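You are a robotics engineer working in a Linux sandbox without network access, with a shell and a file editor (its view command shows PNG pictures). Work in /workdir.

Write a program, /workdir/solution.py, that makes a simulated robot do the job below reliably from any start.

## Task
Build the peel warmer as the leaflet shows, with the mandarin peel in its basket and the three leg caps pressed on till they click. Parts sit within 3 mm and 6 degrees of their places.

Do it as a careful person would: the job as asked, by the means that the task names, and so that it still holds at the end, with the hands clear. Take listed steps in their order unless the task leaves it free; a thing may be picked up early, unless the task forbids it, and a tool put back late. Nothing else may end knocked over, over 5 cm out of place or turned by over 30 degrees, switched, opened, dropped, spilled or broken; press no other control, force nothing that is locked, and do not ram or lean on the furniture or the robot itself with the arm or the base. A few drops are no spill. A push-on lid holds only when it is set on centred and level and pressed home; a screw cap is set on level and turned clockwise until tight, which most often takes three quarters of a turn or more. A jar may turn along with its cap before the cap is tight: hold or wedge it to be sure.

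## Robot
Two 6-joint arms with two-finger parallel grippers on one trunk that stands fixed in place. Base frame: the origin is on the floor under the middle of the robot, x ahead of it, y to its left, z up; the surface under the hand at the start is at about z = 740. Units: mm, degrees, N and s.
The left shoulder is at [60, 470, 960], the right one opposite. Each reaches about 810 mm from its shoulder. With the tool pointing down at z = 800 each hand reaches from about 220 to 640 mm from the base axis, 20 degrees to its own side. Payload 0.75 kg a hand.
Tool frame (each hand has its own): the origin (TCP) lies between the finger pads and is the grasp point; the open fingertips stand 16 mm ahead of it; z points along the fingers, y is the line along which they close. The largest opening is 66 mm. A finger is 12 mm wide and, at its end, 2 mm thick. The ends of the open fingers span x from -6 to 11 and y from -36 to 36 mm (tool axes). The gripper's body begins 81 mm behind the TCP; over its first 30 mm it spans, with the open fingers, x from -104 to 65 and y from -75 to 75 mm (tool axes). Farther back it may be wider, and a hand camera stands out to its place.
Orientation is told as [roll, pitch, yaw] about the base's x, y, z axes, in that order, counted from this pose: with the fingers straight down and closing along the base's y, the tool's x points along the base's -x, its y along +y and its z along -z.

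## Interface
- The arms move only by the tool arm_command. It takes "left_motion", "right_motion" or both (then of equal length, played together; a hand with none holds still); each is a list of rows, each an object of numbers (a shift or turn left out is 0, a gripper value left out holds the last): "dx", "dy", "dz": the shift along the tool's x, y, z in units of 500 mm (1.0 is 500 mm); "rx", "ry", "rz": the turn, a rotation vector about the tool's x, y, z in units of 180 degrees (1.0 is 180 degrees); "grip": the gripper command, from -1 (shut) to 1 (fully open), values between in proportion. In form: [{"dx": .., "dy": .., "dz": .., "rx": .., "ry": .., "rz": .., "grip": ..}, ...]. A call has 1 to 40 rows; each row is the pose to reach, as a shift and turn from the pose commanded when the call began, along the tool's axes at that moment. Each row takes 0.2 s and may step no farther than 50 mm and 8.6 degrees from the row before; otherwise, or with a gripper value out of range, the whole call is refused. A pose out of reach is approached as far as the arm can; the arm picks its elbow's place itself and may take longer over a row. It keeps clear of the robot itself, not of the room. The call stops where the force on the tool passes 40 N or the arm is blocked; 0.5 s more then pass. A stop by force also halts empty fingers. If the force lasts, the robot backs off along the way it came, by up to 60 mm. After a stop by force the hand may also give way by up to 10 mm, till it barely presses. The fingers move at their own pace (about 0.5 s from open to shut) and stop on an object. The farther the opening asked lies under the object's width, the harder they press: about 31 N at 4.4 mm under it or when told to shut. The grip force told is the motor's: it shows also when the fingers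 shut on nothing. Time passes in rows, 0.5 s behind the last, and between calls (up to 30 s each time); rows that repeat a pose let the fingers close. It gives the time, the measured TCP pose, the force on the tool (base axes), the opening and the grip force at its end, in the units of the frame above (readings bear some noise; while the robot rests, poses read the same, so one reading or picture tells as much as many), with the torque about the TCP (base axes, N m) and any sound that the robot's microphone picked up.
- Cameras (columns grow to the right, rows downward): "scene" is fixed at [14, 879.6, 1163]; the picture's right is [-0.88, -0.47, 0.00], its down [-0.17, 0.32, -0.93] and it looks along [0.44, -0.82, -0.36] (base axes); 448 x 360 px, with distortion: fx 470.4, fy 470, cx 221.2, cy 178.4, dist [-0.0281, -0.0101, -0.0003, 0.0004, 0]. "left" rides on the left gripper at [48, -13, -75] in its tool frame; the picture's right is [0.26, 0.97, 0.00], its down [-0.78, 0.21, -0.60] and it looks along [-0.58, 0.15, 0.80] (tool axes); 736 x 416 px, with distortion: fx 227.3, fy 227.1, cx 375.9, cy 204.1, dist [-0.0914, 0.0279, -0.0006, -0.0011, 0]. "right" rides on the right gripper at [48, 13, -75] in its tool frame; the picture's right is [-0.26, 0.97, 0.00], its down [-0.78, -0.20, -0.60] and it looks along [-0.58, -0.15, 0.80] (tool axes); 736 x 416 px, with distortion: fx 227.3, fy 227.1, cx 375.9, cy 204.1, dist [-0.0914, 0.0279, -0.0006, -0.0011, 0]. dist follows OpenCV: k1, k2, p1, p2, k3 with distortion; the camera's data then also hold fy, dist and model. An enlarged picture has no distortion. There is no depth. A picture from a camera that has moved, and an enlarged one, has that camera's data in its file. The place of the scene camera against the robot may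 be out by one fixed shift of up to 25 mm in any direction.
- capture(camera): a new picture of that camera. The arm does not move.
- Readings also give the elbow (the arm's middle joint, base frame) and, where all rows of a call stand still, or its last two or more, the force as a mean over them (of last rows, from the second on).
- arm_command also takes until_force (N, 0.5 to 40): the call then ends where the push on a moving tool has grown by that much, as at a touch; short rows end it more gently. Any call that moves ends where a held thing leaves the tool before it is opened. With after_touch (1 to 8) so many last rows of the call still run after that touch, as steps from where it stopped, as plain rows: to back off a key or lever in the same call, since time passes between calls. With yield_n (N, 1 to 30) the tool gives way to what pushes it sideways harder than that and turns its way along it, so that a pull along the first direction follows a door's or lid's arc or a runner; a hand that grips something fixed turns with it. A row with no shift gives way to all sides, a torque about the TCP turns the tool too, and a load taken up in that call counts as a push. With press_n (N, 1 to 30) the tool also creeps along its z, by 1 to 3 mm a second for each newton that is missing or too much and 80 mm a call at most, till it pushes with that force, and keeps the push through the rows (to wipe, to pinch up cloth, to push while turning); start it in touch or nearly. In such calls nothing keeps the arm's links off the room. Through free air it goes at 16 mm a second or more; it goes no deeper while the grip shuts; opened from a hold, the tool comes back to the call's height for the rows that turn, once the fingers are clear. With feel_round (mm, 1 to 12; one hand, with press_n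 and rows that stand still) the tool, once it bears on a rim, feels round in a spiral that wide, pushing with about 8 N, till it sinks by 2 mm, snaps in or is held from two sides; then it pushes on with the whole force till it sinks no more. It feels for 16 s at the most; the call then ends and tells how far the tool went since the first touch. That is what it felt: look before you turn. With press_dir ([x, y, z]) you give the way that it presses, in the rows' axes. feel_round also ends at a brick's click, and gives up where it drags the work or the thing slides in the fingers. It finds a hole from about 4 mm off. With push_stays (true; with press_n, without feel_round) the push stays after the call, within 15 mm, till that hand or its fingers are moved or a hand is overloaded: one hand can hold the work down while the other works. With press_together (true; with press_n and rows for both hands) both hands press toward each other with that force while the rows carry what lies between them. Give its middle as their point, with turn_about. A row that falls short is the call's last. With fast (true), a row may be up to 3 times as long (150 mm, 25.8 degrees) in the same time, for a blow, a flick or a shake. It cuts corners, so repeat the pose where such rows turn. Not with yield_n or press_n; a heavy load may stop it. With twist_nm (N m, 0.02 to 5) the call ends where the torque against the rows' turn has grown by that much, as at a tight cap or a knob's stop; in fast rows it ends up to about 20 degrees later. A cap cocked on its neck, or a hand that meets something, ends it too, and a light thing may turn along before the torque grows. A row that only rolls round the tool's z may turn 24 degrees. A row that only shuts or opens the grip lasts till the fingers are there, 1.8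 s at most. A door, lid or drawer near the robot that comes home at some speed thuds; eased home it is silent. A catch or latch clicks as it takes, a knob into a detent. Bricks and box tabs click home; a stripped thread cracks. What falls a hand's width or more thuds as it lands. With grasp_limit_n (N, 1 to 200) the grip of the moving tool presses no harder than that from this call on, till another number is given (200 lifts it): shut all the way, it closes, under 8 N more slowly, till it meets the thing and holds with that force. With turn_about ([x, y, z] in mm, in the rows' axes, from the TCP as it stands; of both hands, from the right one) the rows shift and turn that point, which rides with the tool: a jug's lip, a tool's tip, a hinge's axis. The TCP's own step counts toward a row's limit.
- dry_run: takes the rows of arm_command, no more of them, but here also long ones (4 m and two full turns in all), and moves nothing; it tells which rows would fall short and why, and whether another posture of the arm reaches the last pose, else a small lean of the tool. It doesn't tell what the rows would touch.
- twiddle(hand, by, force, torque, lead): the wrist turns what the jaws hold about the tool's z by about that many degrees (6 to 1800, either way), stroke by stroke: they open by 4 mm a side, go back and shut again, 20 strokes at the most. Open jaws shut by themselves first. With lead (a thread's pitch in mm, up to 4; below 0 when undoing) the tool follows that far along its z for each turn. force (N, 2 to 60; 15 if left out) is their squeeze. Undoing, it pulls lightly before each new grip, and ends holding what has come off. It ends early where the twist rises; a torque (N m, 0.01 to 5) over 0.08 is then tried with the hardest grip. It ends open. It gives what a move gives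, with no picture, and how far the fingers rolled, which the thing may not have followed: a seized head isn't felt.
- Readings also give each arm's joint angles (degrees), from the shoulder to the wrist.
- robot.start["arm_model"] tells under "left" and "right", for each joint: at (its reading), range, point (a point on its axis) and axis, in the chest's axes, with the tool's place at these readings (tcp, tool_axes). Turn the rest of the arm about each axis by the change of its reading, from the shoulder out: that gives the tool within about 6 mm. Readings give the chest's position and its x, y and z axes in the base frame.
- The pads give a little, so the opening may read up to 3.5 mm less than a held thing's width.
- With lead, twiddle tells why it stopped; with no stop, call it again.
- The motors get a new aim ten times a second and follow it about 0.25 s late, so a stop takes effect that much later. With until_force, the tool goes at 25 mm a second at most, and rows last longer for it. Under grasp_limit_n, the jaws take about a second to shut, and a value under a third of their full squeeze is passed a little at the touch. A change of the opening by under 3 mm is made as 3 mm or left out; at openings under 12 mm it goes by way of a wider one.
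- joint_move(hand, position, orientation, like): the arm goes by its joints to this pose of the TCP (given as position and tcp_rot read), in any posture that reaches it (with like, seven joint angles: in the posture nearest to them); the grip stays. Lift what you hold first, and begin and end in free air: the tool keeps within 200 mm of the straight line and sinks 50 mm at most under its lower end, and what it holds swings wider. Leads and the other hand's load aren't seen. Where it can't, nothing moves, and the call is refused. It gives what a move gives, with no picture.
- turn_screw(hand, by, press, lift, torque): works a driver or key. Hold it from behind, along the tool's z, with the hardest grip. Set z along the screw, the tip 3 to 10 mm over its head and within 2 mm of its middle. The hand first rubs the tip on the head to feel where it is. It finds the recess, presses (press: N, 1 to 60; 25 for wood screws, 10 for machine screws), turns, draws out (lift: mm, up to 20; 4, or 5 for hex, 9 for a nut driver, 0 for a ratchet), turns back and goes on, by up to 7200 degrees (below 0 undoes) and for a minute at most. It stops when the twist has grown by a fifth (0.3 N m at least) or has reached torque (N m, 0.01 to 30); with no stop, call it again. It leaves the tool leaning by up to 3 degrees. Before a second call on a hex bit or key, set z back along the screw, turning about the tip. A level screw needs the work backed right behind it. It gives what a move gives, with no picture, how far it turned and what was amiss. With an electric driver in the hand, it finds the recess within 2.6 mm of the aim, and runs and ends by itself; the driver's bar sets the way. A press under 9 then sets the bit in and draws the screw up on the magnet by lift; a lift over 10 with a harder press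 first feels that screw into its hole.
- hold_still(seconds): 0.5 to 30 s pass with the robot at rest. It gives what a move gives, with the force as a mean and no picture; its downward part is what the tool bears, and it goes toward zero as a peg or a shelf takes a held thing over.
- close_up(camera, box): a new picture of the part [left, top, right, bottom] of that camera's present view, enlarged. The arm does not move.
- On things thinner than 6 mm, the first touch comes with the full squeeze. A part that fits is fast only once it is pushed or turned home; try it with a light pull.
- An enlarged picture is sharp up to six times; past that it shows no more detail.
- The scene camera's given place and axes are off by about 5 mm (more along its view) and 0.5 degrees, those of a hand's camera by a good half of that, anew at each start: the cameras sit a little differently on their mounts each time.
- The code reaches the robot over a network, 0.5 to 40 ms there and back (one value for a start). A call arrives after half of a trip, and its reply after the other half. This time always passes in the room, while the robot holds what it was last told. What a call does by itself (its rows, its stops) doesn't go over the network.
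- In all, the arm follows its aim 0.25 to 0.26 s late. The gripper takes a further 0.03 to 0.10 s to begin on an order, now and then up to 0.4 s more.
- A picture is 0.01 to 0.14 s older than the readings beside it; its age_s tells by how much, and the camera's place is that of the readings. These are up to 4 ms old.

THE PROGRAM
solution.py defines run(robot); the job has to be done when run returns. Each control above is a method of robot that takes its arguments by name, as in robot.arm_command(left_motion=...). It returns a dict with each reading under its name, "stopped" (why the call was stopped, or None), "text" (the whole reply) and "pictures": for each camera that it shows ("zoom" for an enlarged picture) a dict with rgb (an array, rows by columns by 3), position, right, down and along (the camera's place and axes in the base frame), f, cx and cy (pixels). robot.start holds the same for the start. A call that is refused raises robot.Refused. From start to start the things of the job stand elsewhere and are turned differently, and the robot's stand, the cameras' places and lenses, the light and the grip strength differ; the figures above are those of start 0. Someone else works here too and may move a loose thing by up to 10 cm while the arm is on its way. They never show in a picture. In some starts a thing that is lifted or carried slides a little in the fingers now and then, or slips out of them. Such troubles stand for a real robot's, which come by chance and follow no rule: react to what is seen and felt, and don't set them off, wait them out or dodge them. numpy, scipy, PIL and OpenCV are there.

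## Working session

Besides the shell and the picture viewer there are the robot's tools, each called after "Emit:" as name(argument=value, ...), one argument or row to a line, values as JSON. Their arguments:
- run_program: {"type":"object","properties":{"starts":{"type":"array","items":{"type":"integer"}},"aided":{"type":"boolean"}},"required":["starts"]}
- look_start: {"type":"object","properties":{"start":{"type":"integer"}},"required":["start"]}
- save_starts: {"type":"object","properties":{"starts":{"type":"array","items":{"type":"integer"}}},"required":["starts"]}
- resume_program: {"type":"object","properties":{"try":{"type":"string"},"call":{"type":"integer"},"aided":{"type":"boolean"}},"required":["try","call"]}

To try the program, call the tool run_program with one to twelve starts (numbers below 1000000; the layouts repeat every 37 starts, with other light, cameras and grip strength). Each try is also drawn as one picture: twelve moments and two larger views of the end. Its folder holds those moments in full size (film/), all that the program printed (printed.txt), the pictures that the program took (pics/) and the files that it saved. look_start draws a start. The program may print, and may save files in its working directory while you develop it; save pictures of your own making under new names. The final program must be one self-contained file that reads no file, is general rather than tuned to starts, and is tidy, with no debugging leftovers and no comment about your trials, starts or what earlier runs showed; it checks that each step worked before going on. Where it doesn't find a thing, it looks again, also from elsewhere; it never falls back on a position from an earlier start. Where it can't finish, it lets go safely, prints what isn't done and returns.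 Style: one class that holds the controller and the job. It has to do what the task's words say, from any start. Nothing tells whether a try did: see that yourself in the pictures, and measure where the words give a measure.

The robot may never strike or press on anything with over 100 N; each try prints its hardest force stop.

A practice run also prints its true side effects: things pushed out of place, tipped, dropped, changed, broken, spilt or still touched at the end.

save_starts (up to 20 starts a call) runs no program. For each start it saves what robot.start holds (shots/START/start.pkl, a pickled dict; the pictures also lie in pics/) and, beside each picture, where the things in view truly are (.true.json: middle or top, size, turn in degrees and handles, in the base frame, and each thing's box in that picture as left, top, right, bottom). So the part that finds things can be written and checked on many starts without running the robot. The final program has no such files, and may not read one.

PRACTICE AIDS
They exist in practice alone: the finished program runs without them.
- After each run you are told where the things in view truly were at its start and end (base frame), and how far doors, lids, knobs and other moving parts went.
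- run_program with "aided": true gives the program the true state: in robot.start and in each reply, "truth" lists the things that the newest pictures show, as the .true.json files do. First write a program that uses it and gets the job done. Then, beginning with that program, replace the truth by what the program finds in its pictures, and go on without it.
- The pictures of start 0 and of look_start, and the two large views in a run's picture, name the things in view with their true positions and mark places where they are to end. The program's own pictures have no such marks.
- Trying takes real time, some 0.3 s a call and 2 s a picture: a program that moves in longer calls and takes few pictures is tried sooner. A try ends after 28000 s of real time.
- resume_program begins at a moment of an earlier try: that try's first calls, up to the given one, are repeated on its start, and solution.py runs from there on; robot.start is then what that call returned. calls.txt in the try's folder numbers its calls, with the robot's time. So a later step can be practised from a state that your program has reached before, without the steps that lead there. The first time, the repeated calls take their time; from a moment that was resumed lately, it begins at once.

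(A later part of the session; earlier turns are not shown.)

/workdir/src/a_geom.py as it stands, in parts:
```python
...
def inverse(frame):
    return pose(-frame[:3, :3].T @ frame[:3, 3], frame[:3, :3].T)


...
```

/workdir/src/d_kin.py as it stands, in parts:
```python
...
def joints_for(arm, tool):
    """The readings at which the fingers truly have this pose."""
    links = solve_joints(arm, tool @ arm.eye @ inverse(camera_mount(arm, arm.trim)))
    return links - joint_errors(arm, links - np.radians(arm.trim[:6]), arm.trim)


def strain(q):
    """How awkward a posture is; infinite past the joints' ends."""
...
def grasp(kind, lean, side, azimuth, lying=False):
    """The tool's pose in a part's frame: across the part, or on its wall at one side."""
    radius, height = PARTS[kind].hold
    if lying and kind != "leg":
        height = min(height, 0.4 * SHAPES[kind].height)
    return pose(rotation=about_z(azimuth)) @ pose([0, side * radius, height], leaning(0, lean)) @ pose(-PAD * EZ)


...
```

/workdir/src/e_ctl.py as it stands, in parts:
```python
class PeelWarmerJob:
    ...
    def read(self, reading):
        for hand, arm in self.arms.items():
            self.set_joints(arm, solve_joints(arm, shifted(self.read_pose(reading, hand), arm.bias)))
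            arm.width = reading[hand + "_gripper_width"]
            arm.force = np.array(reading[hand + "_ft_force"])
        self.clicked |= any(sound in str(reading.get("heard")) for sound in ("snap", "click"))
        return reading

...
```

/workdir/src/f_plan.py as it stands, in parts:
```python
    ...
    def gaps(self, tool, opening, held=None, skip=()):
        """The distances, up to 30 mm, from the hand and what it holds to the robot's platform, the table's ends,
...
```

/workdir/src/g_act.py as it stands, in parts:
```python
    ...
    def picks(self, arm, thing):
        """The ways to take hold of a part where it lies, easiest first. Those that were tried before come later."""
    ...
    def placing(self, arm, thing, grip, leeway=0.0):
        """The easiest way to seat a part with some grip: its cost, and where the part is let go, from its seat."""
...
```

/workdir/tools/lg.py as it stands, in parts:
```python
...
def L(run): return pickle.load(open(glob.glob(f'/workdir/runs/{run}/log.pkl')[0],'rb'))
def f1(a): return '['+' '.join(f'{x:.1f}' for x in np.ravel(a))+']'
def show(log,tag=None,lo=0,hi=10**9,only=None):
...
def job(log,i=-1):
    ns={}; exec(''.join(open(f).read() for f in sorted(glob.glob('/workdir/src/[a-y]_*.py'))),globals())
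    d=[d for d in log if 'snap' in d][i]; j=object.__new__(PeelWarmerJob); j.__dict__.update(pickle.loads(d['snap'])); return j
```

```bash
cd /workdir && cat src/f_look.py src/c_shapes.py
```

```text
    # ---- Looking

    def photo(self, arm, point=None, radius=None):
        """A view from a hand's camera, enlarged around a point if one is given."""
        if point is None:
            picture = self.robot.capture(camera=arm.hand)["pictures"][arm.hand]
        else:
            box = zoom_box(self.robot.start["pictures"][arm.hand], camera_at(arm, arm.q, arm.trim), point, radius)
            picture = self.robot.close_up(camera=arm.hand, box=box)["pictures"]["zoom"]
        q = solve_joints(arm, self.picture_pose(picture) @ inverse(arm.mount))
        arm.bias += 0.15 * np.clip((forward(arm, q) - forward(arm, arm.q))[:3, 3], -1, 1)
        view = make_view(picture, camera_at(arm, q, arm.trim), finger_hulls(tool_at(arm, q), arm.width))
        view.q = q
        self.set_joints(arm, q)
        return view

    def adjust(self):
        """Fit both arms' joint offsets, sag and camera mounts, and the table's height, to all sightings of the base."""
        spread = np.r_[np.tile(TRIM_SPREAD, 2), 5.0, 1e3, 1e3, 1e3]
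        prior = np.r_[np.zeros(32), 740.0, self.base.frame[:2, 3], heading(self.base.frame)]

        def misfit(x):
            trims, base = dict(left=x[:16], right=x[16:32]), pose([x[33], x[34], x[32]], about_z(x[35]))
            errors = []
            for arm, q, seen in self.sightings:
                frame = camera_at(arm, q, trims[arm.hand]) @ seen
                errors.append(twist_to(nearest_third(base, frame), frame) / SIGHTING_SPREAD)
            errors = np.ravel(errors)
            return np.r_[errors / (1 + (errors / 3) ** 2) ** 0.25, (x - prior) / spread]

        start = np.r_[self.arms["left"].trim, self.arms["right"].trim, self.table, prior[33:]]
        fit = least_squares(misfit, start, x_scale=np.minimum(spread, 5), max_nfev=15)
        self.arms["left"].trim, self.arms["right"].trim, self.table = fit.x[:16], fit.x[16:32], fit.x[32]
        self.base.frame = pose([fit.x[33], fit.x[34], self.table], about_z(fit.x[35]))
        return fit.fun[:-36].reshape(-1, 6)

    def find_fingers(self, arm):
        """Measure where the camera sits against its own fingers."""
        view = self.photo(arm, apply(tool_at(arm, arm.q), 5 * EZ), 32)
        view.frame, view.fingers = arm.eye, ()
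        wire = finger_wire(arm.opening, arm.eye[:3, 3])
        trials = search(view, wire, [pose(depth * EZ) for depth in (-5, 0, 5)], 13, keep=3)
        fit = max((refine([view], wire, trial, (5, 0.5), blur=WIDE_BLUR) for trial in trials), key=lambda f: f.found)
        if fit.found > 0.55:
            arm.eye = inverse(fit.frame) @ arm.eye
        return fit.found > 0.55

    def others(self, thing):
        return [other for other in self.things if other is not thing]

    def close_look(self, arm, thing, margin=12):
        """A view enlarged around a thing. The ragged peel is best fitted in a coarse one."""
        size = np.hypot(thing.solid.radius, thing.solid.height / 2)
        return self.photo(arm, middle_of(thing), size * (3 if thing.kind == "peel" else 1) + margin)

    def track(self, arm, thing, slack, strict=False):
        """Measure the pose of a thing that is about where it is thought to be. Tells whether it was there."""
        body, others = thing, self.others(thing)
        if thing is self.base:
            body, others = self.assembly, [other for other in others if other.kind == "stand" or other.home is None]
        view = self.close_look(arm, body)
        fit = refine([view], body.solid, thing.frame, slack, others, (14,) + WIDE_BLUR)
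        if fit.found < 1.4 * FOUND:
            trials = [thing.frame]
            if thing is arm.held:
                tool = tool_at(arm, arm.q) @ pose(PAD * EZ)
                trials = [tool @ pose(rotation=about_y(a)) @ inverse(tool) @ thing.frame for a in np.arange(-6, 7) * 0.1]
            for trial in search(view, body.solid, trials, 12, others, keep=3):
                fit = max(fit, refine([view], body.solid, trial, slack, others, WIDE_BLUR), key=lambda f: f.found)
        if fit.found < FOUND * (0.7 if thing.kind in FAINT and not strict else 1) or fit.count < 20:
            return False
        thing.frame = fit.frame
        if thing is arm.held:
            thing.grip = inverse(tool_at(arm, arm.q)) @ fit.frame
        if thing is self.base:
            self.move_base(fit.frame)
        return True

    def move_base(self, frame):
        self.base.frame = frame
        for thing in self.parts:
            if thing.home is not None:
                thing.frame = frame @ thing.home

    # ---- Finding things

    def overview(self, arm):
        """A wide view with its materials, the table's part of it, and the places on the table that it shows well."""
        view = self.photo(arm)
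        places = GRID[::2, ::2].reshape(-1, 3) + self.table * EZ
        wood = wood_colour(view, places)
        arm.wood = arm.wood if wood is None else wood
        if arm.wood is None:
            raise RuntimeError("the table is not in view")
        view.materials = material_maps(view, arm.wood)
        view.floor = view.materials["wood"] + view.materials["board"]
        view.table = table_mask(view.floor)
        pixels, seen = in_the_clear(view, places)
        near = np.linalg.norm(places - view.frame[:3, 3], axis=1) < 1.45 * (view.frame[2, 3] - self.table) + 30
        view.places = places[seen & near][sample(view.table, pixels[seen & near][None])[0] > 0.5]
        return view

    def map_ground(self, view):
        """Note where a view shows bare table, where boards, and where the foot of the leaflet."""
        pixels, seen = in_the_clear(view, GRID + self.table * EZ)
        seen &= np.linalg.norm(GRID + self.table * EZ - view.frame[:3, 3], axis=2) < 1.5 * (view.frame[2, 3] - self.table)
        board = sample(view.materials["board"], project(view, GRID + (self.table + BOARD) * EZ)[0]) > 0.5
        wood = sample(view.materials["wood"] * view.table, pixels) > 0.5
        self.ground[seen] = np.where(board, BOARD, np.where(wood, 0, np.nan))[seen]
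        self.relief = relief_of(self.ground)
        across = GRID[0, np.isfinite(self.ground).sum(axis=0) > 40, 1]
        self.span = across.min(initial=self.span[0]), across.max(initial=self.span[1])
        white = np.uint8(seen & (sample(view.materials["white"] * view.table, pixels) > 0.5))
        white[GRID[..., 0] < self.base.frame[0, 3] + self.base.solid.radius] = 0
        count, labels, stats, _ = cv2.connectedComponentsWithStats(cv2.morphologyEx(white, cv2.MORPH_OPEN, np.ones((3, 3))))
        for label in 1 + np.flatnonzero((stats[1:, 4] * CELL ** 2 > 4000) & (stats[1:, 2] * CELL > 110)):
            paper = GRID[labels == label]
            foot = paper[paper[:, 0] < paper[:, 0].min() + 30]
            x, right, left = self.leaflet or (np.inf, np.inf, -np.inf)
            if foot[:, 0].min() < x + 30 and abs(np.median(foot[:, 1]) - self.base.frame[1, 3]) < 250:
                self.leaflet = min(x, foot[:, 0].min()), min(right, foot[:, 1].min()), max(left, foot[:, 1].max())

    def candidates(self, view, thing):
        """The likeliest places for the middle of a missing part, by its colour and size, or by its glass rim."""
        chances, free = sum(view.materials[name] for name in thing.materials), view.floor.copy()
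        for other in self.things:
            covered = silhouette(view, other)
            free[covered] = 1
            if other.kind != "stand" and not (thing.fallen and other.kind in ("base", "ring")):
                chances[covered] = 0
        solid, near, found = thing.solid, cv2.blur(chances, (15, 15)), []
        lying = attitudes(thing.kind, True)[1][0][:36:2] if thing.kind == "leg" and thing.fallen else []
        for rotation in [np.eye(3)] + lying if len(view.places) else []:
            places = view.places + EZ * (BOARD / 2 + max(abs(rotation[2, 2]) * solid.height / 2, 8))
            if solid.clear:
                found += best_places(places, rim_likeness(view, solid, places) - 0.25, solid.radius + 25)
            if thing.kind != "ring":
                places = places[sample(near, project(view, places)[0][None])[0] > 0.02]
            if len(places) and (thing.fallen or not solid.clear):
                found += best_places(places, likeness(view, chances, free, solid, rotation, places), solid.radius + 25)
        found.sort(key=lambda candidate: -candidate[0])
        return [place for score, place in found[:3] if score > 0.1]

    def neighbours(self, thing, middle):
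        """The other parts that a part with its middle at some place would be over, under or inside."""
        return [other for other in self.others(thing) if other.kind != "stand" and np.linalg.norm(
            (middle_of(other) - middle)[:2]) < max(17, 0.7 * (other.solid.radius + thing.solid.radius))]

    def is_taken(self, thing, middle):
        """Whether a missing part cannot be at some place. Only one that has been handled can be on another."""
        return thing.frame is None and any(other.kind == thing.kind or not thing.fallen
                                           for other in self.neighbours(thing, middle))

    def identify(self, arm, view, thing, middle):
        """Look closely at a place, and take the part to be there if its outline and its colour fit."""
        if self.is_taken(thing, middle):
            return False
        solid, size = thing.solid, np.hypot(thing.solid.radius, thing.solid.height / 2)
        reach, least = 10 + 0.3 * size, FOUND * (0.85 if thing.kind in FAINT else 1)
        if thing.frame is None:
            reach = max(reach, 10 + 0.8 * solid.radius)
            least = FOUND + (0.13 if solid.clear and self.neighbours(thing, middle) else 0)
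        close = self.photo(arm, middle, size * (3 if thing.kind == "peel" else 1) + max(20, 0.6 * reach))
        depths, heights = (0.94, 1, 1.06) if reach > 30 else (1,), (-12, 175 if thing.fallen else 30)
        fit = recognise(close, thing.kind, middle, reach, self.others(thing), thing.fallen, depths,
                        self.table + np.array(heights))
        if fit is None or fit.found < least or self.is_taken(thing, apply(fit.frame, EZ * solid.height / 2)):
            return False
        share = self.colour_share(view, thing, fit.frame)[0]
        if share < 0.15 and not solid.clear:
            return False
        thing.frame, thing.share = fit.frame, share
        off_base = np.linalg.norm((fit.frame - self.base.frame)[:2, 3]) > self.base.solid.radius
        if thing.kind == "leg" and tilt_of(fit.frame) < 10 and off_base:
            self.stands = [stand for stand in self.stands if np.linalg.norm((stand.frame - fit.frame)[:2, 3]) > 30]
            foot = pose([*fit.frame[:2, 3], self.table + BOARD])
            self.stands.append(Record(kind="stand", solid=SHAPES["stand"], frame=foot))
        return True

    @staticmethod
    def colour_share(view, thing, frame):
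        chances = sum(view.materials[name] for name in thing.materials)
        return np.ravel(coverage(view, chances, apply(frame, thing.solid.skin)[None]))

    def look_over(self, arm, point, distances, turn_by=0, slope=0.55):
        """Go to where a point is seen from above, at a slope, and survey the table round it."""
        wanted = about_z(bearing(arm, point) + turn_by) @ unit([slope, 0, -1])
        self.go_look(arm, self.viewpoints(arm, point, distances, leans=range(-30, 51, 10)),
                     lambda o: o.strain + angle(o.sight, wanted) / 5)
        return self.survey(arm)

    def survey(self, arm):
        """Take a wide view: map the ground, notice what has gone, and find what is missing."""
        if arm.opening:
            self.set_fingers(arm, 0)
        view = self.overview(arm)
        self.map_ground(view)
        loose = [thing for thing in self.parts if thing.home is None]
        for thing in loose:
            if thing.frame is not None and well_seen(view.frame, middle_of(thing)):
                share, seen = self.colour_share(view, thing, thing.frame)
                if seen == 1 and share < 0.4 * thing.share and not self.identify(arm, view, thing, middle_of(thing)):
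                    self.lose(thing)
        tried = set()
        for thing in sorted(loose, key=lambda thing: -thing.solid.radius):
            if thing.frame is None and thing.kind not in tried:
                if not any(self.identify(arm, view, thing, place) for place in self.candidates(view, thing)):
                    tried.add(thing.kind)
        return view

    def lose(self, thing):
        thing.last, thing.frame = middle_of(thing), None

    def find(self, wanted):
        """Survey the table until the parts are found, always where it has been searched least, and first round
        where they were last seen."""
        area, lookouts = SEARCH_AREA + self.table * EZ, []
        need = 1.0 + sum(30 * (np.linalg.norm((area - thing.last)[:, :2], axis=1) < 130)
                         for thing in wanted if thing.last is not None) + 2 * (area[:, 0] < self.base.frame[0, 3] + 120)
        for arm, x, y in product(self.arms.values(), range(280, 641, 90), range(0, 521, 130)):
            point = np.array([x, y * np.sign(arm.shoulder[1]), self.table])
            for option in self.viewpoints(arm, point, (350 - wanted[0].attempts % 4 * 30,), range(-50, 51, 25),
                                          range(-30, 31, 15)):
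                option.arm, option.shows = arm, well_seen(option.tool @ arm.eye, area)
                lookouts.append(option)
        for _ in range(14):
            if all(thing.frame is not None for thing in wanted):
                break
            lookouts.sort(key=lambda o: need[o.shows].sum() / (12 + o.strain))
            while self.clearance(lookouts[-1].arm, lookouts[-1].tool) < 28:
                lookouts.pop()
            best = lookouts.pop()
            need[best.shows] *= 0.1
            self.travel(best.arm, best.tool)
            self.survey(best.arm)
        return all(thing.frame is not None for thing in wanted)

    def inspect(self, thing):
        """Find a part if need be, and measure it and its neighbours from near by. Gives the arm that looked."""
        for look in range(4):
            if thing.frame is None and not self.find([thing]):
                break
            middle = middle_of(thing)
            arm = self.arm_for(middle)
            view = self.look_over(arm, middle, (220, 250, 300), *LOOKS[(thing.attempts + look) % len(LOOKS)])
            if thing.frame is None:
                continue
            for other in self.others(thing):
                if other.kind != "stand" and np.linalg.norm(middle_of(other) - middle) < 130 + other.solid.radius:
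                    self.glance(view, other)
            if self.identify(arm, view, thing, middle_of(thing)):
                hull = apply(thing.frame, thing.solid.hull)
                self.dip = np.clip(self.dip + (self.table + self.ground_at(hull) - hull[:, 2]).max(), 0, 6)
                return arm
            if look in (1, 2):
                self.lose(thing)
        thing.fallen = True
        raise RuntimeError("it is not to be seen")

    def glance(self, view, thing):
        """Correct the place of a loose thing by a wide view."""
        if thing.home is None:
            fit = refine([view], thing.solid, thing.frame, (3, 0.5), self.others(thing), (4, 3, 2, 1.3))
            if fit.found > 0.5 and fit.count > 15:
                thing.frame = fit.frame

    def find_base_again(self, arm):
        """Step back to measure the base, with all that is on it. If it has been moved, look round for it."""
        body, middle, start = self.assembly, middle_of(self.assembly), arm.q
        self.go_look(arm, self.viewpoints(arm, middle, (220, 260)), lambda o: o.strain + 6 * np.linalg.norm(o.q - start))
        for turn_by in (0, 35, -35, None):
            if self.track(arm, self.base, (3, 0.5)):
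                self.base.last = None
                return
            if turn_by is not None:
                self.base.last = middle
                self.go_look(arm, self.viewpoints(arm, middle, (330, 380), [turn_by]), lambda o: o.strain + 10 * o.sight[2])
                view, others = self.photo(arm, middle, 190), [arm.held] * bool(arm.held)
                trials = [body.frame @ pose(rotation=about_z(a)) for a in range(-60, 60, 12)]
                fits = [refine([view], body.solid, trial, (15, 4), others, WIDE_BLUR)
                        for trial in search(view, body.solid, trials, 110, others)]
                for fit in sorted(fits, key=lambda f: f.found):
                    if fit.found > FOUND:
                        self.move_base(fit.frame)
        raise RuntimeError("the base is not to be seen")

    def find_base(self, arm):
        """Look for the base before the arm's errors are known. Gives the view and the fit."""
        for x, y in ((490, 0), (400, 0), (580, 0), (490, 150), (490, -150)):
            point = np.array([x, y, self.table])
            self.go_look(arm, self.viewpoints(arm, point, (380,)), lambda o: o.strain + 5 * o.sight[2])
            self.base.frame = None
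            for place in self.candidates(self.overview(arm), self.base):
                view = self.photo(arm, place, 130)
                fit = recognise(view, "base", place, 30, depths=(0.92, 0.96, 1, 1.04, 1.08))
                if fit is not None and fit.found > FOUND:
                    return view, fit
        raise RuntimeError("the base is not to be seen")

    def calibrate(self, arm):
        """Sight the base from all round, to learn where the arm truly is. Tells whether the sightings agree."""
        view, fit = self.find_base(arm)
        self.base.frame, visited = pose([*fit.frame[:2, 3], self.table], about_z(heading(fit.frame))), []
        while True:
            visited.append(view.q)
            if fit is not None and fit.found > FOUND:
                self.sightings.append((arm, view.q, inverse(view.frame) @ fit.frame))
                errors = self.adjust()
            if len(visited) == 7:
                return sum(seen is arm for seen, *_ in self.sightings) >= 5 and np.abs(errors).max() < 6.5
            middle, lowest = middle_of(self.base), self.table + (210 if len(visited) < 2 else 165)
            options = self.viewpoints(arm, middle, (230, 280, 340), range(-40, 41, 20), range(10, 51, 10), (-50, 0, 50))
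            self.go_look(arm, [o for o in options if o.tool[2, 3] > lowest and o.strain < 2.5], lambda o: o.strain - min(
                np.linalg.norm(np.degrees(o.q - q) * [2, 2, 1, 1, 1, 0.4]) for q in visited) / 10)
            view = self.photo(arm, middle, 110)
            eye = view.frame[:3, 3]
            trials = search(view, self.base.solid, [shifted(self.base.frame, (middle - eye) * k) for k in (-0.03, 0, 0.03)], 30)
            fit = max((refine([view], self.base.solid, trial, (20, 10), blur=WIDE_BLUR) for trial in trials),
                      key=lambda f: f.found, default=None)

    def get_ready(self):
        for arm in self.arms.values():
            self.take_aim(arm)
        for arm in self.arms.values():
            self.park(arm)
        for arm in self.arms.values():
            self.set_fingers(arm, 40)
            for x, y in ((400, 450), (450, 300), (330, 0)):
                point = np.array([x, y * np.sign(arm.shoulder[1]), self.table])
                self.go_look(arm, self.viewpoints(arm, point, (380,)), lambda o: o.strain + 5 * o.sight[2])
                if self.find_fingers(arm):
                    break
            else:
                raise RuntimeError("the fingers are not to be seen")
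            self.set_fingers(arm, 0)
        for _ in range(3):
            self.sightings = []
            if all(self.calibrate(arm) for arm in self.arms.values()):
                return
        raise RuntimeError("the sightings of the base do not agree")


AXIS = [(0, 0)]
SOCKETS = [(62 * np.cos(a), 62 * np.sin(a)) for a in np.radians([0, 120, 240])]
SHAPES = {
    "base": shape((AXIS, [(0, 0), (79.8, 0), (79.8, 10, .3), (78.2, 12, .3), (0, 12)]),
                  (SOCKETS, [(5.1, 12), (11.9, 12, .3), (10.4, 30, .7), (6, 30, .5), (5.1, 28.6, .7)]),
                  (AXIS, [(0, 12), (3.6, 12, .5), (3.6, 15.6), (2.5, 17.5), (0, 17.5)]),
                  (AXIS, [(29.9, 12), (33.8, 12), (33.8, 15.2), (32.8, 16.2), (30.9, 16.2), (29.9, 15.2)])),
    "holder": shape((AXIS, [(4.5, 1.3), (5.6, 0, .5), (23.5, 0), (24, .6), (24, 12, .4), (21, 12, .5), (20, 11, .5),
                            (20, 7, .3), (4.5, 7, 1)])),
    "tealight": shape((AXIS, [(0, 0), (18, 0), (19, 1), (19, 15.2), (18.75, 16, 1), (0, 16)])),
    "chimney": shape((AXIS, [(25.9, 0, 1), (29, 0, 1), (29, 52.1, 1), (25.9, 52.1, 1)]), clear=True),
    "leg": shape((AXIS, [(0, 0), (3.8, 0, .5), (4.9, 1.4, .5), (4.9, 18), (7.5, 18, .7), (7.5, 99.8, 1), (4, 99.8, .5),
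                         (4, 116.6, .7), (1.9, 119, .7), (0, 119)])),
    "stand": shape((AXIS, [(5.1, 0), (13.5, 0), (11, 18, .5), (5.1, 18, .5)])),
    "ring": shape((AXIS, [(43.1, 0, .3), (54.15, 0), (54.15, 8, .5), (44, 8, .3), (43.1, 7.1, .3)]),
                  (SOCKETS, [(4.8, 1.3), (5.9, 0), (10.65, 0), (10.65, 8, .3), (4.8, 8, .8)])),
    "cap": shape((AXIS, [(4.15, 1, .7), (5.15, 0, .5), (7, 0, .3), (9, 2.9, .3), (9, 11, .5), (7, 15, .5), (3, 18, .5),
                         (0, 18), (0, 13), (4.15, 13)])),
    "pot": shape((AXIS, [(0, 0), (36.8, 0), (41.9, 4.1), (41.9, 38.2), (50, 38.2, .3), (50, 40.8, .7), (41.9, 40.8, .3),
                         (41.9, 56, 1), (39.1, 56, 1), (39.1, 2.7, .4), (0, 2.7)])),
    "basket": shape((AXIS, [(0, 0), (28.9, 0), (30.3, 2.5), (30.3, 23.8), (38.3, 30.8), (38.3, 36.2), (43, 36.2),
                            (43, 49, 1), (40.3, 49, 1), (40.3, 38.8, .3), (35.1, 38.8, .7), (35.1, 31, .7),
                            (28.1, 24, .7), (28.1, 2), (0, 2)])),
    "peel": shape((AXIS, [(12.5, 0), (15.3, 0), (17.4, 5), (18, 10), (17.4, 15), (15.3, 20, 1), (12.5, 20, 1),
                          (15, 10)])),
    "lid": shape((AXIS, [(0, 0), (38.7, 0), (39.6, 1.1), (39.6, 5.7, 1), (26.2, 11.8, .4), (5.8, 14.6), (5.8, 20),
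                         (7.9, 20), (10, 22), (10, 30.9, .5), (8, 33, .5), (0, 33)])),
}


def part(name, materials, hold, width, squeeze, mate, seat, entry, entered):
    return Record(name=name, materials=materials, hold=hold, width=width, squeeze=squeeze, mate=mate, seat=seat,
                  entry=entry, entered=entered, gap=min(7, (66 - width) / 2))


# In the leaflet's order. Where the fingers hold a part (radius, height), its width there and the squeeze it bears;
# the part that it goes onto and the height of its seat; how far above the seat it first meets anything, and how far
# above the seat it is surely on its way in.
PARTS = {
    "base": part("base", ["black"], (0, 25), 22, 200, None, 0, 0, 0),
    "holder": part("tealight holder", ["teal"], (0, 11), 48, 20, "base", 12, 6, 2.5),
    "tealight": part("tealight", ["white"], (0, 13.5), 38, 8, "holder", 19, 5, 2.5),
    "chimney": part("glass chimney", ["grey", "white"], (0, 42), 58, 15, "base", 12, 24, 2.2),
    "leg": part("leg", ["brass", "orange"], (0, 82), 15, 200, "base", 12, 18, 9),
    "ring": part("pot ring", ["black"], (48.5, 7.5), 11.3, 200, "base", 112, 19, 8),
    "cap": part("leg cap", ["red"], (0, 8.5), 18, 200, "ring", 120, 11, 7),
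    "pot": part("copper pot", ["copper"], (40.5, 49), 2.8, 200, "ring", 81.8, 38, 10),
    "basket": part("steeping basket", ["grey", "white"], (41.6, 47), 2.7, 200, "pot", 101.6, 36, 3),
    "peel": part("mandarin peel", ["orange", "copper"], (0, 13), 34, 4, "basket", 103.6, 47, 7),
    "lid": part("copper lid", ["copper"], (0, 27), 20, 200, "basket", 140.4, 9, 4),
}
```

```bash
cd /workdir && cat src/a_geom.py src/d_kin.py; cat tools/lg.py tools/hooks.py tools/ed.py tools/mk.sh tools/snap.py scratch/x10.py scratch/x7.py
```

```text
from itertools import product
from types import SimpleNamespace as Record

import cv2
import numpy as np
from scipy.ndimage import distance_transform_edt
from scipy.optimize import least_squares
from scipy.spatial import ConvexHull
from scipy.spatial.transform import Rotation

EX, EY, EZ = np.eye(3)


def unit(v):
    v = np.asarray(v, float)
    return v / np.maximum(np.linalg.norm(v, axis=-1, keepdims=True), 1e-9)


def turn(vector):
    """Rotation matrix of a rotation vector (radians)."""
    return cv2.Rodrigues(np.asarray(vector, float))[0]


def turn_vector(matrix):
    return Rotation.from_matrix(matrix).as_rotvec()


def swing(a, b):
    """The shortest rotation that takes direction a to direction b."""
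    axis = np.cross(unit(a), unit(b))
    if np.linalg.norm(axis) < 1e-9:
        axis = 1e-9 * np.cross(a, [0.3, 0.5, 0.8])
    return turn(axis / np.linalg.norm(axis) * np.radians(angle(a, b)))


def angle(a, b):
    return np.degrees(np.arccos(np.clip(unit(a) @ unit(b), -1, 1)))


def pose(position=(0, 0, 0), rotation=np.eye(3)):
    result = np.eye(4)
    result[:3, :3], result[:3, 3] = rotation, position
    return result


def inverse(frame):
    return pose(-frame[:3, :3].T @ frame[:3, 3], frame[:3, :3].T)


def apply(frame, points):
    return np.asarray(points, float) @ frame[:3, :3].T + frame[:3, 3]


def shifted(frame, shift):
    return pose(frame[:3, 3] + shift, frame[:3, :3])


def nudged(frame, twist):
    """A frame shifted by twist[:3] and turned about its origin by twist[3:]."""
    return pose(frame[:3, 3] + twist[:3], turn(twist[3:]) @ frame[:3, :3])


def twist_to(start, goal):
    return np.r_[goal[:3, 3] - start[:3, 3], turn_vector(goal[:3, :3] @ start[:3, :3].T)]


def about_z(degrees):
    return turn(EZ * np.radians(degrees))


def angle_of(frame):
    return np.degrees(np.linalg.norm(turn_vector(frame[:3, :3])))


def heading(frame):
    return np.degrees(np.arctan2(frame[1, 0], frame[0, 0]))


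def nearest_third(frame, other):
    """Of the three like-looking turns of a frame about its axis, the one nearest to another frame."""
    return frame @ pose(rotation=about_z(120 * np.round(heading(inverse(frame) @ other) / 120)))




BOARD = 8.0
PAD = 11.0
CELL = 2.0
GRID = np.stack(np.meshgrid(np.arange(200, 800, CELL), np.arange(-800, 800, CELL), [0], indexing="ij"), -1)[:, :, 0]
FOUND = 0.4
SEARCH_AREA = GRID[20:250:10, 85:-85:10].reshape(-1, 3)
SEARCH_PATTERN = ((0, 0), (0, 0), (1.3, 0.8), (-1.3, 0.8), (0, -1.5), (0, 2.7), (-2.3, -1.4), (2.3, -1.4))
LOOKS = ((0, 0.55), (45, 0.7), (-45, 0.7), (0, 0.3), (0, 0.9), (80, 0.5), (-80, 0.5))
FAINT = ("chimney", "peel")
ROLLERS = ("holder", "tealight", "cap")
HANDS = ("left", "right")
CAMERA_PLACES = {"left": (48.25, -12.8, -74.6), "right": (48.25, 12.8, -74.6)}
PLATFORM_EDGE = (140, 0, -125)
TOOL_DOWN = np.diag([-1.0, 1.0, -1.0])
JOINT_LOW = np.radians([-150, -60, 8, -168, 8, -168])
JOINT_HIGH = np.radians([150, 78, 150, 168, 120, 168])
TRIM_SPREAD = np.r_[[3.0] * 6, 0.1, 0.15, 0.4, 0.4, [3.5] * 3, [0.4] * 3]
STIFFNESS = 1000 * np.degrees([3.0, 4.5, 4.0, 2.0, 2.0, 2.0])
REVERSAL_ERROR = np.array([[0.4, 1.6, 1.3, 0.25, 0.25, 0.0], [0.4, 0.0, 1.3, 0.25, 0.25, 0.0]])
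SIGHTING_SPREAD = np.r_[[0.3] * 3, np.radians([0.12] * 3)]


def about_y(radians):
    return turn(EY * radians)


def leaning(azimuth, lean):
    """Tool axes with the fingers leaning toward an azimuth, the camera behind them."""
    return about_z(azimuth) @ about_y(-np.radians(lean)) @ TOOL_DOWN


def bearing(arm, point):
    return np.degrees(np.arctan2(point[1] - arm.shoulder[1], point[0] - arm.shoulder[0]))


def chain(arm, q):
    """The tool's pose at some joint angles, with each joint's axis and a point on it."""
    waist = turn(EZ * q[0])
    upper, fore = waist @ about_y(q[1]), waist @ about_y(q[1] + q[2])
    rolled = fore @ turn(EZ * q[3])
    hand = rolled @ about_y(q[4]) @ turn(EZ * q[5])
    elbow = arm.shoulder + arm.links[0] * upper[:, 2]
    wrist = elbow + arm.links[1] * fore[:, 2]
    axes = np.array([EZ, waist[:, 1], waist[:, 1], fore[:, 2], rolled[:, 1], hand[:, 2]])
    points = np.array([arm.shoulder, arm.shoulder, elbow, wrist, wrist, wrist])
    return pose(wrist + arm.links[2] * hand[:, 2], hand), axes, points


def forward(arm, q):
    return chain(arm, q)[0]


def jacobian(arm, q, point):
    """The twist of the hand about a point, for each joint's turn."""
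    _, axes, points = chain(arm, q)
    return np.vstack([np.cross(axes, point - points).T, axes.T])


def solve_joints(arm, frame):
    """Joint angles for a tool pose, with the elbow up and the wrist bent down."""
    upper, fore, tool = arm.links
    x, y, z = frame[:3, 3] - tool * frame[:3, 2] - arm.shoulder
    bend = np.arccos(np.clip((x * x + y * y + z * z - upper ** 2 - fore ** 2) / (2 * upper * fore), -1, 1))
    waist = np.arctan2(y, x)
    shoulder = np.arctan2(np.hypot(x, y), z) - np.arctan2(fore * np.sin(bend), upper + fore * np.cos(bend))
    rest = (turn(EZ * waist) @ about_y(shoulder + bend)).T @ frame[:3, :3]
    return np.array([waist, shoulder, bend, np.arctan2(rest[1, 2], rest[0, 2]),
                     np.arccos(np.clip(rest[2, 2], -1, 1)), np.arctan2(rest[2, 1], -rest[2, 0])])


def weight_torques(arm, q):
    """About how hard (N m) the links' weight turns each joint."""
    tool, axes, points = chain(arm, q)
    centres = np.array([(points[1] + points[2]) / 2, (points[2] + points[3]) / 2, tool[:3, 3] - 110 * tool[:3, 2]])
    carried = np.array([[1, 1, 1], [0, 1, 1], [0, 0, 1], [0, 0, 1]])
    levers = carried @ centres - carried.sum(axis=1)[:, None] * points[1:5]
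    return np.r_[0, 0.009 * (axes[1:5, 1] * levers[:, 0] - axes[1:5, 0] * levers[:, 1]), 0]


def joint_errors(arm, q, trim):
    """How far the links stand from the motors' readings: an offset, and a sag under their weight."""
    return np.radians(trim[:6] + np.r_[0, trim[6:10], 0] * weight_torques(arm, q))


def lag(arm, q):
    """How far friction and weight keep the aims from the joints, going backward and going forward."""
    load = weight_torques(arm, q)[1]
    return np.radians([[-0.07, -0.19 - 0.21 * load, -0.95, -0.16, -0.2, -0.17],
                       [0.07, 0.05 - 0.05 * load, -0.05, 0.16, 0.2, 0.17]])


def camera_mount(arm, trim):
    return arm.mount @ pose(trim[10:13], turn(np.radians(trim[13:16])))


def camera_at(arm, q, trim):
    return forward(arm, q + joint_errors(arm, q, trim)) @ camera_mount(arm, trim)


def tool_at(arm, q):
    """Where the fingers truly are at these readings."""
    return camera_at(arm, q, arm.trim) @ inverse(arm.eye)


def joints_for(arm, tool):
    """The readings at which the fingers truly have this pose."""
    links = solve_joints(arm, tool @ arm.eye @ inverse(camera_mount(arm, arm.trim)))
    return links - joint_errors(arm, links - np.radians(arm.trim[:6]), arm.trim)


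def strain(q):
    """How awkward a posture is; infinite past the joints' ends."""
    if (q < JOINT_LOW).any() or (q > JOINT_HIGH).any():
        return np.inf
    _, _, elbow, roll, pitch, spin = np.abs(np.degrees(q))
    return (max(0, 45 - elbow) / 12) ** 2 + (max(0, 30 - pitch) / 8) ** 2 + (max(0, elbow - 125) / 12) ** 2 \
        + (roll / 90) ** 2 + (max(0, spin - 120) / 25) ** 2 + (max(0, pitch - 105) / 8) ** 2


def fine_step(arm, tool, point, slack=1.0):
    """The joints' step toward a tool pose, judged at a point of the tool. A joint that would have to turn back
    through its play stays still if the others can make up for it. Slack is how little the height matters."""
    now = tool_at(arm, arm.q)
    weights = np.array([1, 1, 1 / slack, 55, 55, 55])
    error = weights * np.r_[apply(tool, point) - apply(now, point), twist_to(now, tool)[3:]]
    rows = weights[:, None] * jacobian(arm, arm.q, apply(now, point))
    best = (np.inf, None)
    for free in product((True, False), repeat=5):
        free, step = np.array(free + (True,)), np.zeros(6)
        step[free] = np.linalg.lstsq(rows[:, free], error, rcond=1e-3)[0]
        cost = ((rows @ step - error) ** 2).sum() + (np.where(step < 0, *REVERSAL_ERROR)[step * arm.way < 0] ** 2).sum()
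        best = min(best, (cost, step), key=lambda option: option[0])
    return best[1]


def grasp(kind, lean, side, azimuth, lying=False):
    """The tool's pose in a part's frame: across the part, or on its wall at one side."""
    radius, height = PARTS[kind].hold
    if lying and kind != "leg":
        height = min(height, 0.4 * SHAPES[kind].height)
    return pose(rotation=about_z(azimuth)) @ pose([0, side * radius, height], leaning(0, lean)) @ pose(-PAD * EZ)


def backed(tool, distance):
    return tool @ pose(-distance * EZ)
exec(open('/workdir/tools/dev.py').read())
def L(run): return pickle.load(open(glob.glob(f'/workdir/runs/{run}/log.pkl')[0],'rb'))
def f1(a): return '['+' '.join(f'{x:.1f}' for x in np.ravel(a))+']'
def show(log,tag=None,lo=0,hi=10**9,only=None):
    for i,d in enumerate(log):
        if not lo<=i<=hi or (tag and not d['tag'].startswith(tag)): continue
        st='/'.join(d['stack'][-3:])
        if only and only not in '/'.join(d['stack']): continue
        s=f"{i} {d.get('time',0):.0f} {d['call'][:5]} {st}"
        h=d.get('h')
        if 'steer' in d: s+=f" miss{f1(d['steer'][0])} tz{d['steer'][1][2]:.1f} F{f1(d[h+'_ft_force'])}"+(f" push{d['steer'][2]}" if d['steer'][2] else '')
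        elif 'track' in d:
            k,ok,fr,gr,fo,co,he=d['track']; s+=f" {k} {ok} {f1(fr[:3,3])} ax{f1(np.degrees(fr[:2,2]))} f{fo:.2f} n{co:.0f}"+(f" grip{f1(gr[:3,3])} gax{f1(np.degrees(gr[:3,2]))}" if he else '')
        elif 'rec' in d:
            k,m,r=d['rec']; s+=f" rec {k} "+(f"{f1(r[0][:3,3])} tilt{tilt_of(r[0]):.0f} f{r[1]:.2f}" if r else 'None')
        elif 'aim' in d: s+=f" at{f1(apply(d['tool'],PAD*EZ))} w{d[h+'_gripper_width']:.1f} F{f1(d[h+'_ft_force'])}"
        if d.get('stopped'): s+=' STOP '+d['stopped'][:60]
        if d.get('heard'): s+=' HEARD '+str(d['heard'])
        if d.get('say'): s+=' SAY '+str(d['say'])
        print(s)
def over(d,scale=1,all=False,gam=.7):
    v=vw(d); v.rgb=(255*(v.rgb/255)**gam).astype(np.uint8)
    if 'op' in d: v.fingers=finger_hulls(d['tool'],d['op'])
    items=[]
    if 'track' in d: items.append((compound([(SHAPES[k],h) for k,h in d['asm']]) if d['track'][0]=='base' and 'asm' in d else SHAPES[d['track'][0]],d['track'][2]))
    if 'rec' in d and d['rec'][2]: items.append((SHAPES[d['rec'][0]],d['rec'][2][0]))
    if all or not items: items+=[(SHAPES[k],T,(255,0,255)) for k,T in d['things'] if T is not None]
    return draw(v,items,scale)
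def pics(log,idx,out='scratch/o.png',cols=2,scale=1,all=False,gam=.7):
    ims=[]
    for i in idx:
        im=over(log[i],scale,all,gam); cv2.putText(im,str(i),(5,20),0,.6,(255,255,255),2); ims.append(im)
    mont(ims,'/workdir/'+out,cols)
def joints(log,idx):
    for i in idx:
        d=log[i]
        if 'aims' not in d: continue
        D=np.degrees; a0=d['aims'][0]; g=lambda a:' '.join(f'{x:5.2f}' for x in D(a)[1:5])
        print(i,'da',g(d['aim']-a0),'|dq',g(d['q']-d['q0']),'|e',g(d['aim']-d['q']), f1(d['steer'][0]) if 'steer' in d else '')

def job(log,i=-1):
    ns={}; exec(''.join(open(f).read() for f in sorted(glob.glob('/workdir/src/[a-y]_*.py'))),globals())
    d=[d for d in log if 'snap' in d][i]; j=object.__new__(PeelWarmerJob); j.__dict__.update(pickle.loads(d['snap'])); return j


import pickle, time, io
class Spy:
    """development only: logs every call"""
    def __init__(s,robot): s._r=robot; s.log=[]; s.start=robot.start; s.Refused=robot.Refused; s.tag=''; s.job=None; s.stack=[]
    def __getattr__(s,n):
        f=getattr(s._r,n)
        def g(**k):
            r=f(**k)
            d={a:b for a,b in r.items() if a not in('text','pictures') and not a.startswith('chest')}
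            d['pictures']={c:{a:(cv2.imencode('.jpg',b[...,::-1],[1,96,cv2.IMWRITE_JPEG_SAMPLING_FACTOR,cv2.IMWRITE_JPEG_SAMPLING_FACTOR_444])[1] if a=='rgb' else b) for a,b in p.items()} for c,p in r.get('pictures',{}).items()}
            d.update(call=n,args={a:b for a,b in k.items() if 'motion' not in a},tag=s.tag,stack=s.stack,text=None); s.log.append(d); s.last=r
            return r
        return g
    def note(s,**k): s.log[-1].update(k)
    def save(s): pickle.dump(s.log,open('log.pkl','wb'))

def spy(robot):
    r=Spy(robot); SPY.append(r); j=PeelWarmerJob(r); photo,send=j.photo,j.send
    def ph(arm,*a,**k):
        v=photo(arm,*a,**k); r.note(h=arm.hand,cam=v.frame.copy(),tool=tool_at(arm,v.q),q=v.q,op=arm.width,table=j.table,
            asm=[(t.kind,t.home) for t in j.parts if t.home is not None],things=[(t.kind,None if t.frame is None else t.frame.copy()) for t in j.things],held=arm.held and (arm.held.kind,arm.held.grip.copy())); return v
    def se(arm,*a,**k):
        q0=arm.q; aim0=arm.aim; o=send(arm,*a,**k); r.note(h=arm.hand,aim=arm.aim,aims=[aim0]+list(a[0]),sendargs=(a[1:],k),q=arm.q,q0=q0,tool=tool_at(arm,arm.q),way=arm.way.copy()); return o
    j.photo,j.send=ph,se
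    def wrap(name,note):
        f=getattr(j,name)
        def g(*a,**k):
            n=len(r.log); old=r.stack; r.stack=old+[name]
            try: o=f(*a,**k)
            finally: r.stack=old
            note(o,*a,**k); return o
        setattr(j,name,g)
    def tr(o,arm,thing,*a,**k): r.note(track=(thing.kind,o,thing.frame.copy(),None if thing.grip is None else thing.grip.copy(),LAST[0].found,LAST[0].count,thing is arm.held))
    def st(o,arm,tool,point=PAD*EZ,slack=1,push=0): r.note(steer=(o,apply(tool,point),push))
    wrap('track',tr); wrap('steer',st)
    for n in('inspect','pick','put_on','lower','press','let_go','settle','recover','survey','find','centre','travel','slide','grip_at','put_down','press_cap','peel_is_in','find_base_again'): wrap(n,lambda *a,**k:0)
    m=j.mount
    def mo(thing): r.tag=thing.kind+(str(SOCKETS.index(thing.place)) if thing.place in SOCKETS else ''); return m(thing)
    gc=j.get_clear
    def snap():
        keep=('arms','dip','table','ground','relief','span','leaflet','parts','base','stands')
        n=sum('snap' in d for d in r.log)
        if n<8: r.note(snap=pickle.dumps({k:getattr(j,k) for k in keep}))
        return gc()
    j.get_clear=snap
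    j.mount=mo
    return r,j
_rec=recognise
def recognise(view,kind,middle,*a,**k):
    f=_rec(view,kind,middle,*a,**k); SPY[0].note(rec=(kind,middle,f and (f.frame,f.found,f.count))); return f
SPY=[]

_ref=refine; LAST=[None]
def refine(*a,**k):
    LAST[0]=_ref(*a,**k); return LAST[0]
import os; os.chdir('/workdir')
def sub(f,a,b):
    f=('src/'+f+'.py').replace('.py.py','.py') if '/' not in f else f
    s=open(f).read(); assert s.count(a)==1,(f,a,s.count(a)); open(f,'w').write(s.replace(a,b))
def fn(f,name,new):
    """replace a function or method by name"""
    import re
    f=('src/'+f+'.py').replace('.py.py','.py'); s=open(f).read(); m=list(re.finditer(r'^( *)(@staticmethod\n *)?def '+name+r'\(',s,re.M)); assert len(m)==1,(f,name,len(m)); m=m[0]
    ind=len(m.group(1)); lines=s[m.end():].split('\n'); n=1
    while n<len(lines) and (not lines[n].strip() or len(lines[n])-len(lines[n].lstrip())>ind): n+=1
    while not lines[n-1].strip(): n-=1
    end=m.end()+len('\n'.join(lines[:n]))
    open(f,'w').write(s[:m.start()]+new.strip('\n')+s[end:] if new.strip() else s[:m.start()].rstrip('\n')+s[end:])
#!/bin/bash
# mk.sh extra.py : development build
cd /workdir; cat src/[a-y]_*.py tools/hooks.py "$@" > solution.py
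# snap.py run index out : embeds the i-th snapshot of a run for a resumed development try
import sys,base64,zlib
exec(open('/workdir/tools/lg.py').read())
d=[d for d in L(sys.argv[1]) if 'snap' in d][int(sys.argv[2])]
open(sys.argv[3],'w').write(f'''
import base64,zlib,pickle
def thaw(robot):
    j=object.__new__(PeelWarmerJob); j.robot=robot; j.clicked=False; j.setbacks=(RuntimeError,); j.sightings=[]
    j.__dict__.update(pickle.loads(zlib.decompress(base64.b64decode({base64.b64encode(zlib.compress(d['snap']))!r})))); j.read(robot.start); return j
''')

def run(robot):
    robot.start['pictures']={h:robot.capture(camera=h)['pictures'][h] for h in HANDS}
    r,j=spy(robot); j.setbacks=(RuntimeError,)
    j.__dict__.update({k:v for k,v in thaw(robot).__dict__.items() if k!='robot'})
    for t in j.parts: t.materials=PARTS[t.kind].materials
    try:
        for a in j.arms.values(): j.take_aim(a)
        for kind in [t.kind for t in j.parts if t.home is None][:2]: j.fit_part(j.next_part(kind))
    finally: r.save(); print('cpu',round(time.process_time()))

def run(robot):
    r,j=spy(robot); j.setbacks=(RuntimeError,)
    try: j.run()
    finally: r.save(); print('cpu',round(time.process_time()))
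```

```bash
cd /workdir && cat > scratch/q1.py <<'E'
exec(open('/workdir/tools/lg.py').read())
log=L('036_start36')
print([i for i,d in enumerate(log) if 'snap' in d], len(log))
for i,d in enumerate(log[:60]):
    if 'rec' in d or 'track' in d: show(log,lo=i,hi=i)
j=job(L('033_start36'),1)
for t in j.parts: print(t.kind, None if t.frame is None else f1(t.frame[:3,3]), t.home is not None, t.place, t.fallen)
print(j.table,j.dip,j.leaflet,j.span)
E
python3 scratch/q1.py
```

```text
[119, 140, 162, 183, 204, 225, 245, 266] 289
3 0 close find_base_again/track base True [488.1 17.6 738.1] ax[0.1 -0.3] f0.56 n688
4 0 close track base True [488.2 17.6 738.1] ax[0.1 -0.3] f0.56 n683
5 0 close track leg False [456.4 70.8 750.4] ax[0.0 0.0] f0.17 n80
8 0 close inspect/find/survey rec leg [292.1 39.6 766.6] tilt90 f0.17
9 0 close inspect/find/survey rec leg [292.6 35.3 768.3] tilt90 f0.16
10 0 close inspect/find/survey rec leg [290.9 43.6 767.5] tilt89 f0.18
15 0 close inspect/find/survey rec leg [577.0 138.0 806.7] tilt90 f0.31
21 0 close inspect/find/survey rec leg [370.7 -89.8 741.1] tilt89 f0.61
24 0 close inspect rec leg [372.0 -88.8 741.9] tilt89 f0.70
28 0 close pick/grip_at/track leg True [371.6 -90.5 743.2] ax[-38.4 42.5] f0.57 n151
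30 0 close pick/grip_at/track leg True [371.1 -90.4 744.2] ax[-38.3 42.6] f0.57 n148
42 0 close pick/track leg True [371.2 -89.0 779.6] ax[-38.0 42.9] f0.61 n105 grip[-81.5 -0.3 9.2] gax[57.3 0.3 1.0]
base [488.6 17.3 738.1] True (0, 0) False
holder [488.6 17.2 750.1] True (0, 0) True
tealight [488.7 17.2 757.1] True (0, 0) True
chimney [488.6 17.2 750.1] True (0, 0) True
leg None False (np.float64(-30.999999999999986), np.float64(53.6935750346352)) True
leg [458.6 -37.0 749.9] True (np.float64(-31.00000000000003), np.float64(-53.69357503463518)) True
leg [550.6 18.3 749.9] True (np.float64(62.0), np.float64(0.0)) True
ring [486.0 324.5 752.7] False (0, 0) False
cap [352.2 -339.0 743.0] False (0, 0) False
cap [335.4 -394.6 742.7] False (0, 0) False
cap [296.3 -122.6 742.7] False (0, 0) False
pot [516.4 -158.4 744.3] False (0, 0) False
basket [599.2 -288.5 740.2] False (0, 0) False
peel [434.6 -103.1 748.1] False (0, 0) False
lid [417.9 -265.5 743.5] False (0, 0) False
737.5870774279438 3.4879571987883082 (np.float64(608.0), np.float64(-192.0), np.float64(234.0)) (np.float64(-686.0), np.float64(720.0))
```

```bash
cd /workdir && cat > scratch/q1.py <<'E'
exec(open('/workdir/tools/lg.py').read())
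log=L('036_start36')
j=job(L('033_start36'),1)
leg=j.parts[4]
leg.frame=log[24]['rec'][2][0].copy()
j.dip=3.5
for h,arm in j.arms.items():
    ops=j.picks(arm,leg)
    print(h,[(o.lean,o.azimuth,round(o.cost,1)) for o in ops])
    for lean in (30,40,45,50,55,60,65,70,75,80):
        hold=grasp('leg',lean,0,0,True)
        print(lean,'place',j.placing(arm,leg,inverse(hold))[0])
    for az in (0,180):
      for lean in (30,40,50,60,70,80,90):
        hold=grasp('leg',lean,0,az,True); tool=leg.frame@hold
        if tool[2,2]<-.4: print(az,lean,f1(tool[:3,2]),strain(joints_for(arm,tool)),f1(np.degrees(joints_for(arm,tool))),f1(j.gaps(tool,29)))
E
python3 scratch/q1.py
```

```text
left [(-85, 180, np.float64(2.1)), (-80, 180, np.float64(2.3)), (-90, 180, np.float64(2.3)), (-75, 180, np.float64(2.5)), (-70, 180, np.float64(2.8)), (-65, 180, np.float64(3.2)), (-60, 180, np.float64(5.0)), (90, 0, np.float64(5.3)), (85, 0, np.float64(5.3)), (80, 0, np.float64(5.4)), (-95, 180, np.float64(5.7)), (75, 0, np.float64(6.3)), (95, 0, np.float64(7.2))]
30 place 0.05738209364553522
40 place 0.2632647070752949
45 place 0.32362987074835026
50 place 0.3907897995887482
55 place 0.456691034956906
60 place 0.5269578619394572
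65 place 0.6001942452590207
70 place 0.6861935361880845
75 place 0.8110608081625009
80 place 1.0325283309609192
0 30 [0.6 -0.6 -0.5] 2.570013621585074 [-69.7 58.2 96.4 144.3 38.5 15.6] [-25.2 30.0 -40.7 30.0 6.9]
0 40 [0.5 -0.6 -0.7] 2.676235429746702 [-68.5 54.9 93.4 130.9 24.0 30.0] [-25.4 30.0 -15.8 30.0 6.9]
0 50 [0.4 -0.5 -0.8] 4.788426836501626 [-67.3 53.4 88.3 85.5 14.2 76.3] [-22.0 30.0 2.2 30.0 6.9]
0 60 [0.3 -0.4 -0.9] 1.835677480796956 [-66.0 53.9 81.0 27.6 20.6 134.8] [-15.1 30.0 2.4 30.0 7.0]
0 70 [0.2 -0.2 -0.9] 1.8378933350926994 [-64.7 56.5 71.6 8.9 35.1 153.8] [-1.9 30.0 2.9 30.0 7.2]
0 80 [0.1 -0.1 -1.0] 2.6743691326084904 [-63.5 61.1 59.9 1.8 51.4 160.9] [11.1 30.0 3.5 30.0 7.2]
0 90 [-0.0 0.0 -1.0] 3.117044878205437 [-62.5 68.1 44.8 -1.9 69.0 164.1] [23.5 30.0 4.1 30.0 7.4]
right [(-90, 180, np.float64(2.0)), (90, 0, np.float64(2.1)), (-85, 180, np.float64(2.1)), (-95, 180, np.float64(2.2)), (95, 0, np.float64(2.2)), (-80, 180, np.float64(2.3)), (85, 0, np.float64(2.3)), (100, 0, np.float64(2.4)), (-100, 180, np.float64(2.4)), (-75, 180, np.float64(2.5)), (105, 0, np.float64(2.5)), (-105, 180, np.float64(2.6)), (80, 0, np.float64(2.7)), (110, 0, np.float64(2.7)), (-110, 180, np.float64(2.8)), (-70, 180, np.float64(2.8)), (115, 0, np.float64(3.0)), (-65, 180, np.float64(3.2)), (120, 0, np.float64(3.3)), (-115, 180, np.float64(3.3)), (125, 0, np.float64(3.6)), (75, 0, np.float64(4.0)), (-60, 180, np.float64(4.0)), (130, 0, np.float64(4.2)), (135, 0, np.float64(5.5)), (-120, 180, np.float64(5.5))]
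30 place 0.8374738324116161
40 place 0.18553270311496406
45 place 0.29387047994829374
50 place 0.4070828743192255
55 place 0.5479799435682002
60 place 0.7061931591171915
65 place 0.8700902820790973
70 place 1.0343860744731765
75 place 1.281228509340625
80 place 2.0434719165281345
0 30 [0.6 -0.6 -0.5] inf [76.5 96.4 8.0 -47.4 112.2 -58.1] [-25.2 30.0 -40.7 30.0 6.9]
0 40 [0.5 -0.6 -0.7] inf [74.8 83.9 27.9 -38.5 100.1 -52.0] [-25.4 30.0 -15.8 30.0 6.9]
0 50 [0.4 -0.5 -0.8] 0.3889455099604906 [72.6 76.0 38.8 -31.6 90.1 -51.4] [-22.0 30.0 2.2 30.0 6.9]
0 60 [0.3 -0.4 -0.9] 0.07533666332682237 [70.0 69.8 47.2 -24.7 80.8 -53.4] [-15.1 30.0 2.4 30.0 7.0]
0 70 [0.2 -0.2 -0.9] 0.036387809209602405 [66.8 64.8 54.1 -17.2 72.3 -57.6] [-1.9 30.0 2.9 30.0 7.2]
0 80 [0.1 -0.1 -1.0] 0.008630773346552927 [63.3 61.0 59.7 -8.4 64.9 -64.2] [11.1 30.0 3.5 30.0 7.2]
0 90 [-0.0 0.0 -1.0] 0.00056676481265698 [59.5 58.5 64.2 2.1 59.0 -73.2] [23.5 30.0 4.1 30.0 7.4]
```

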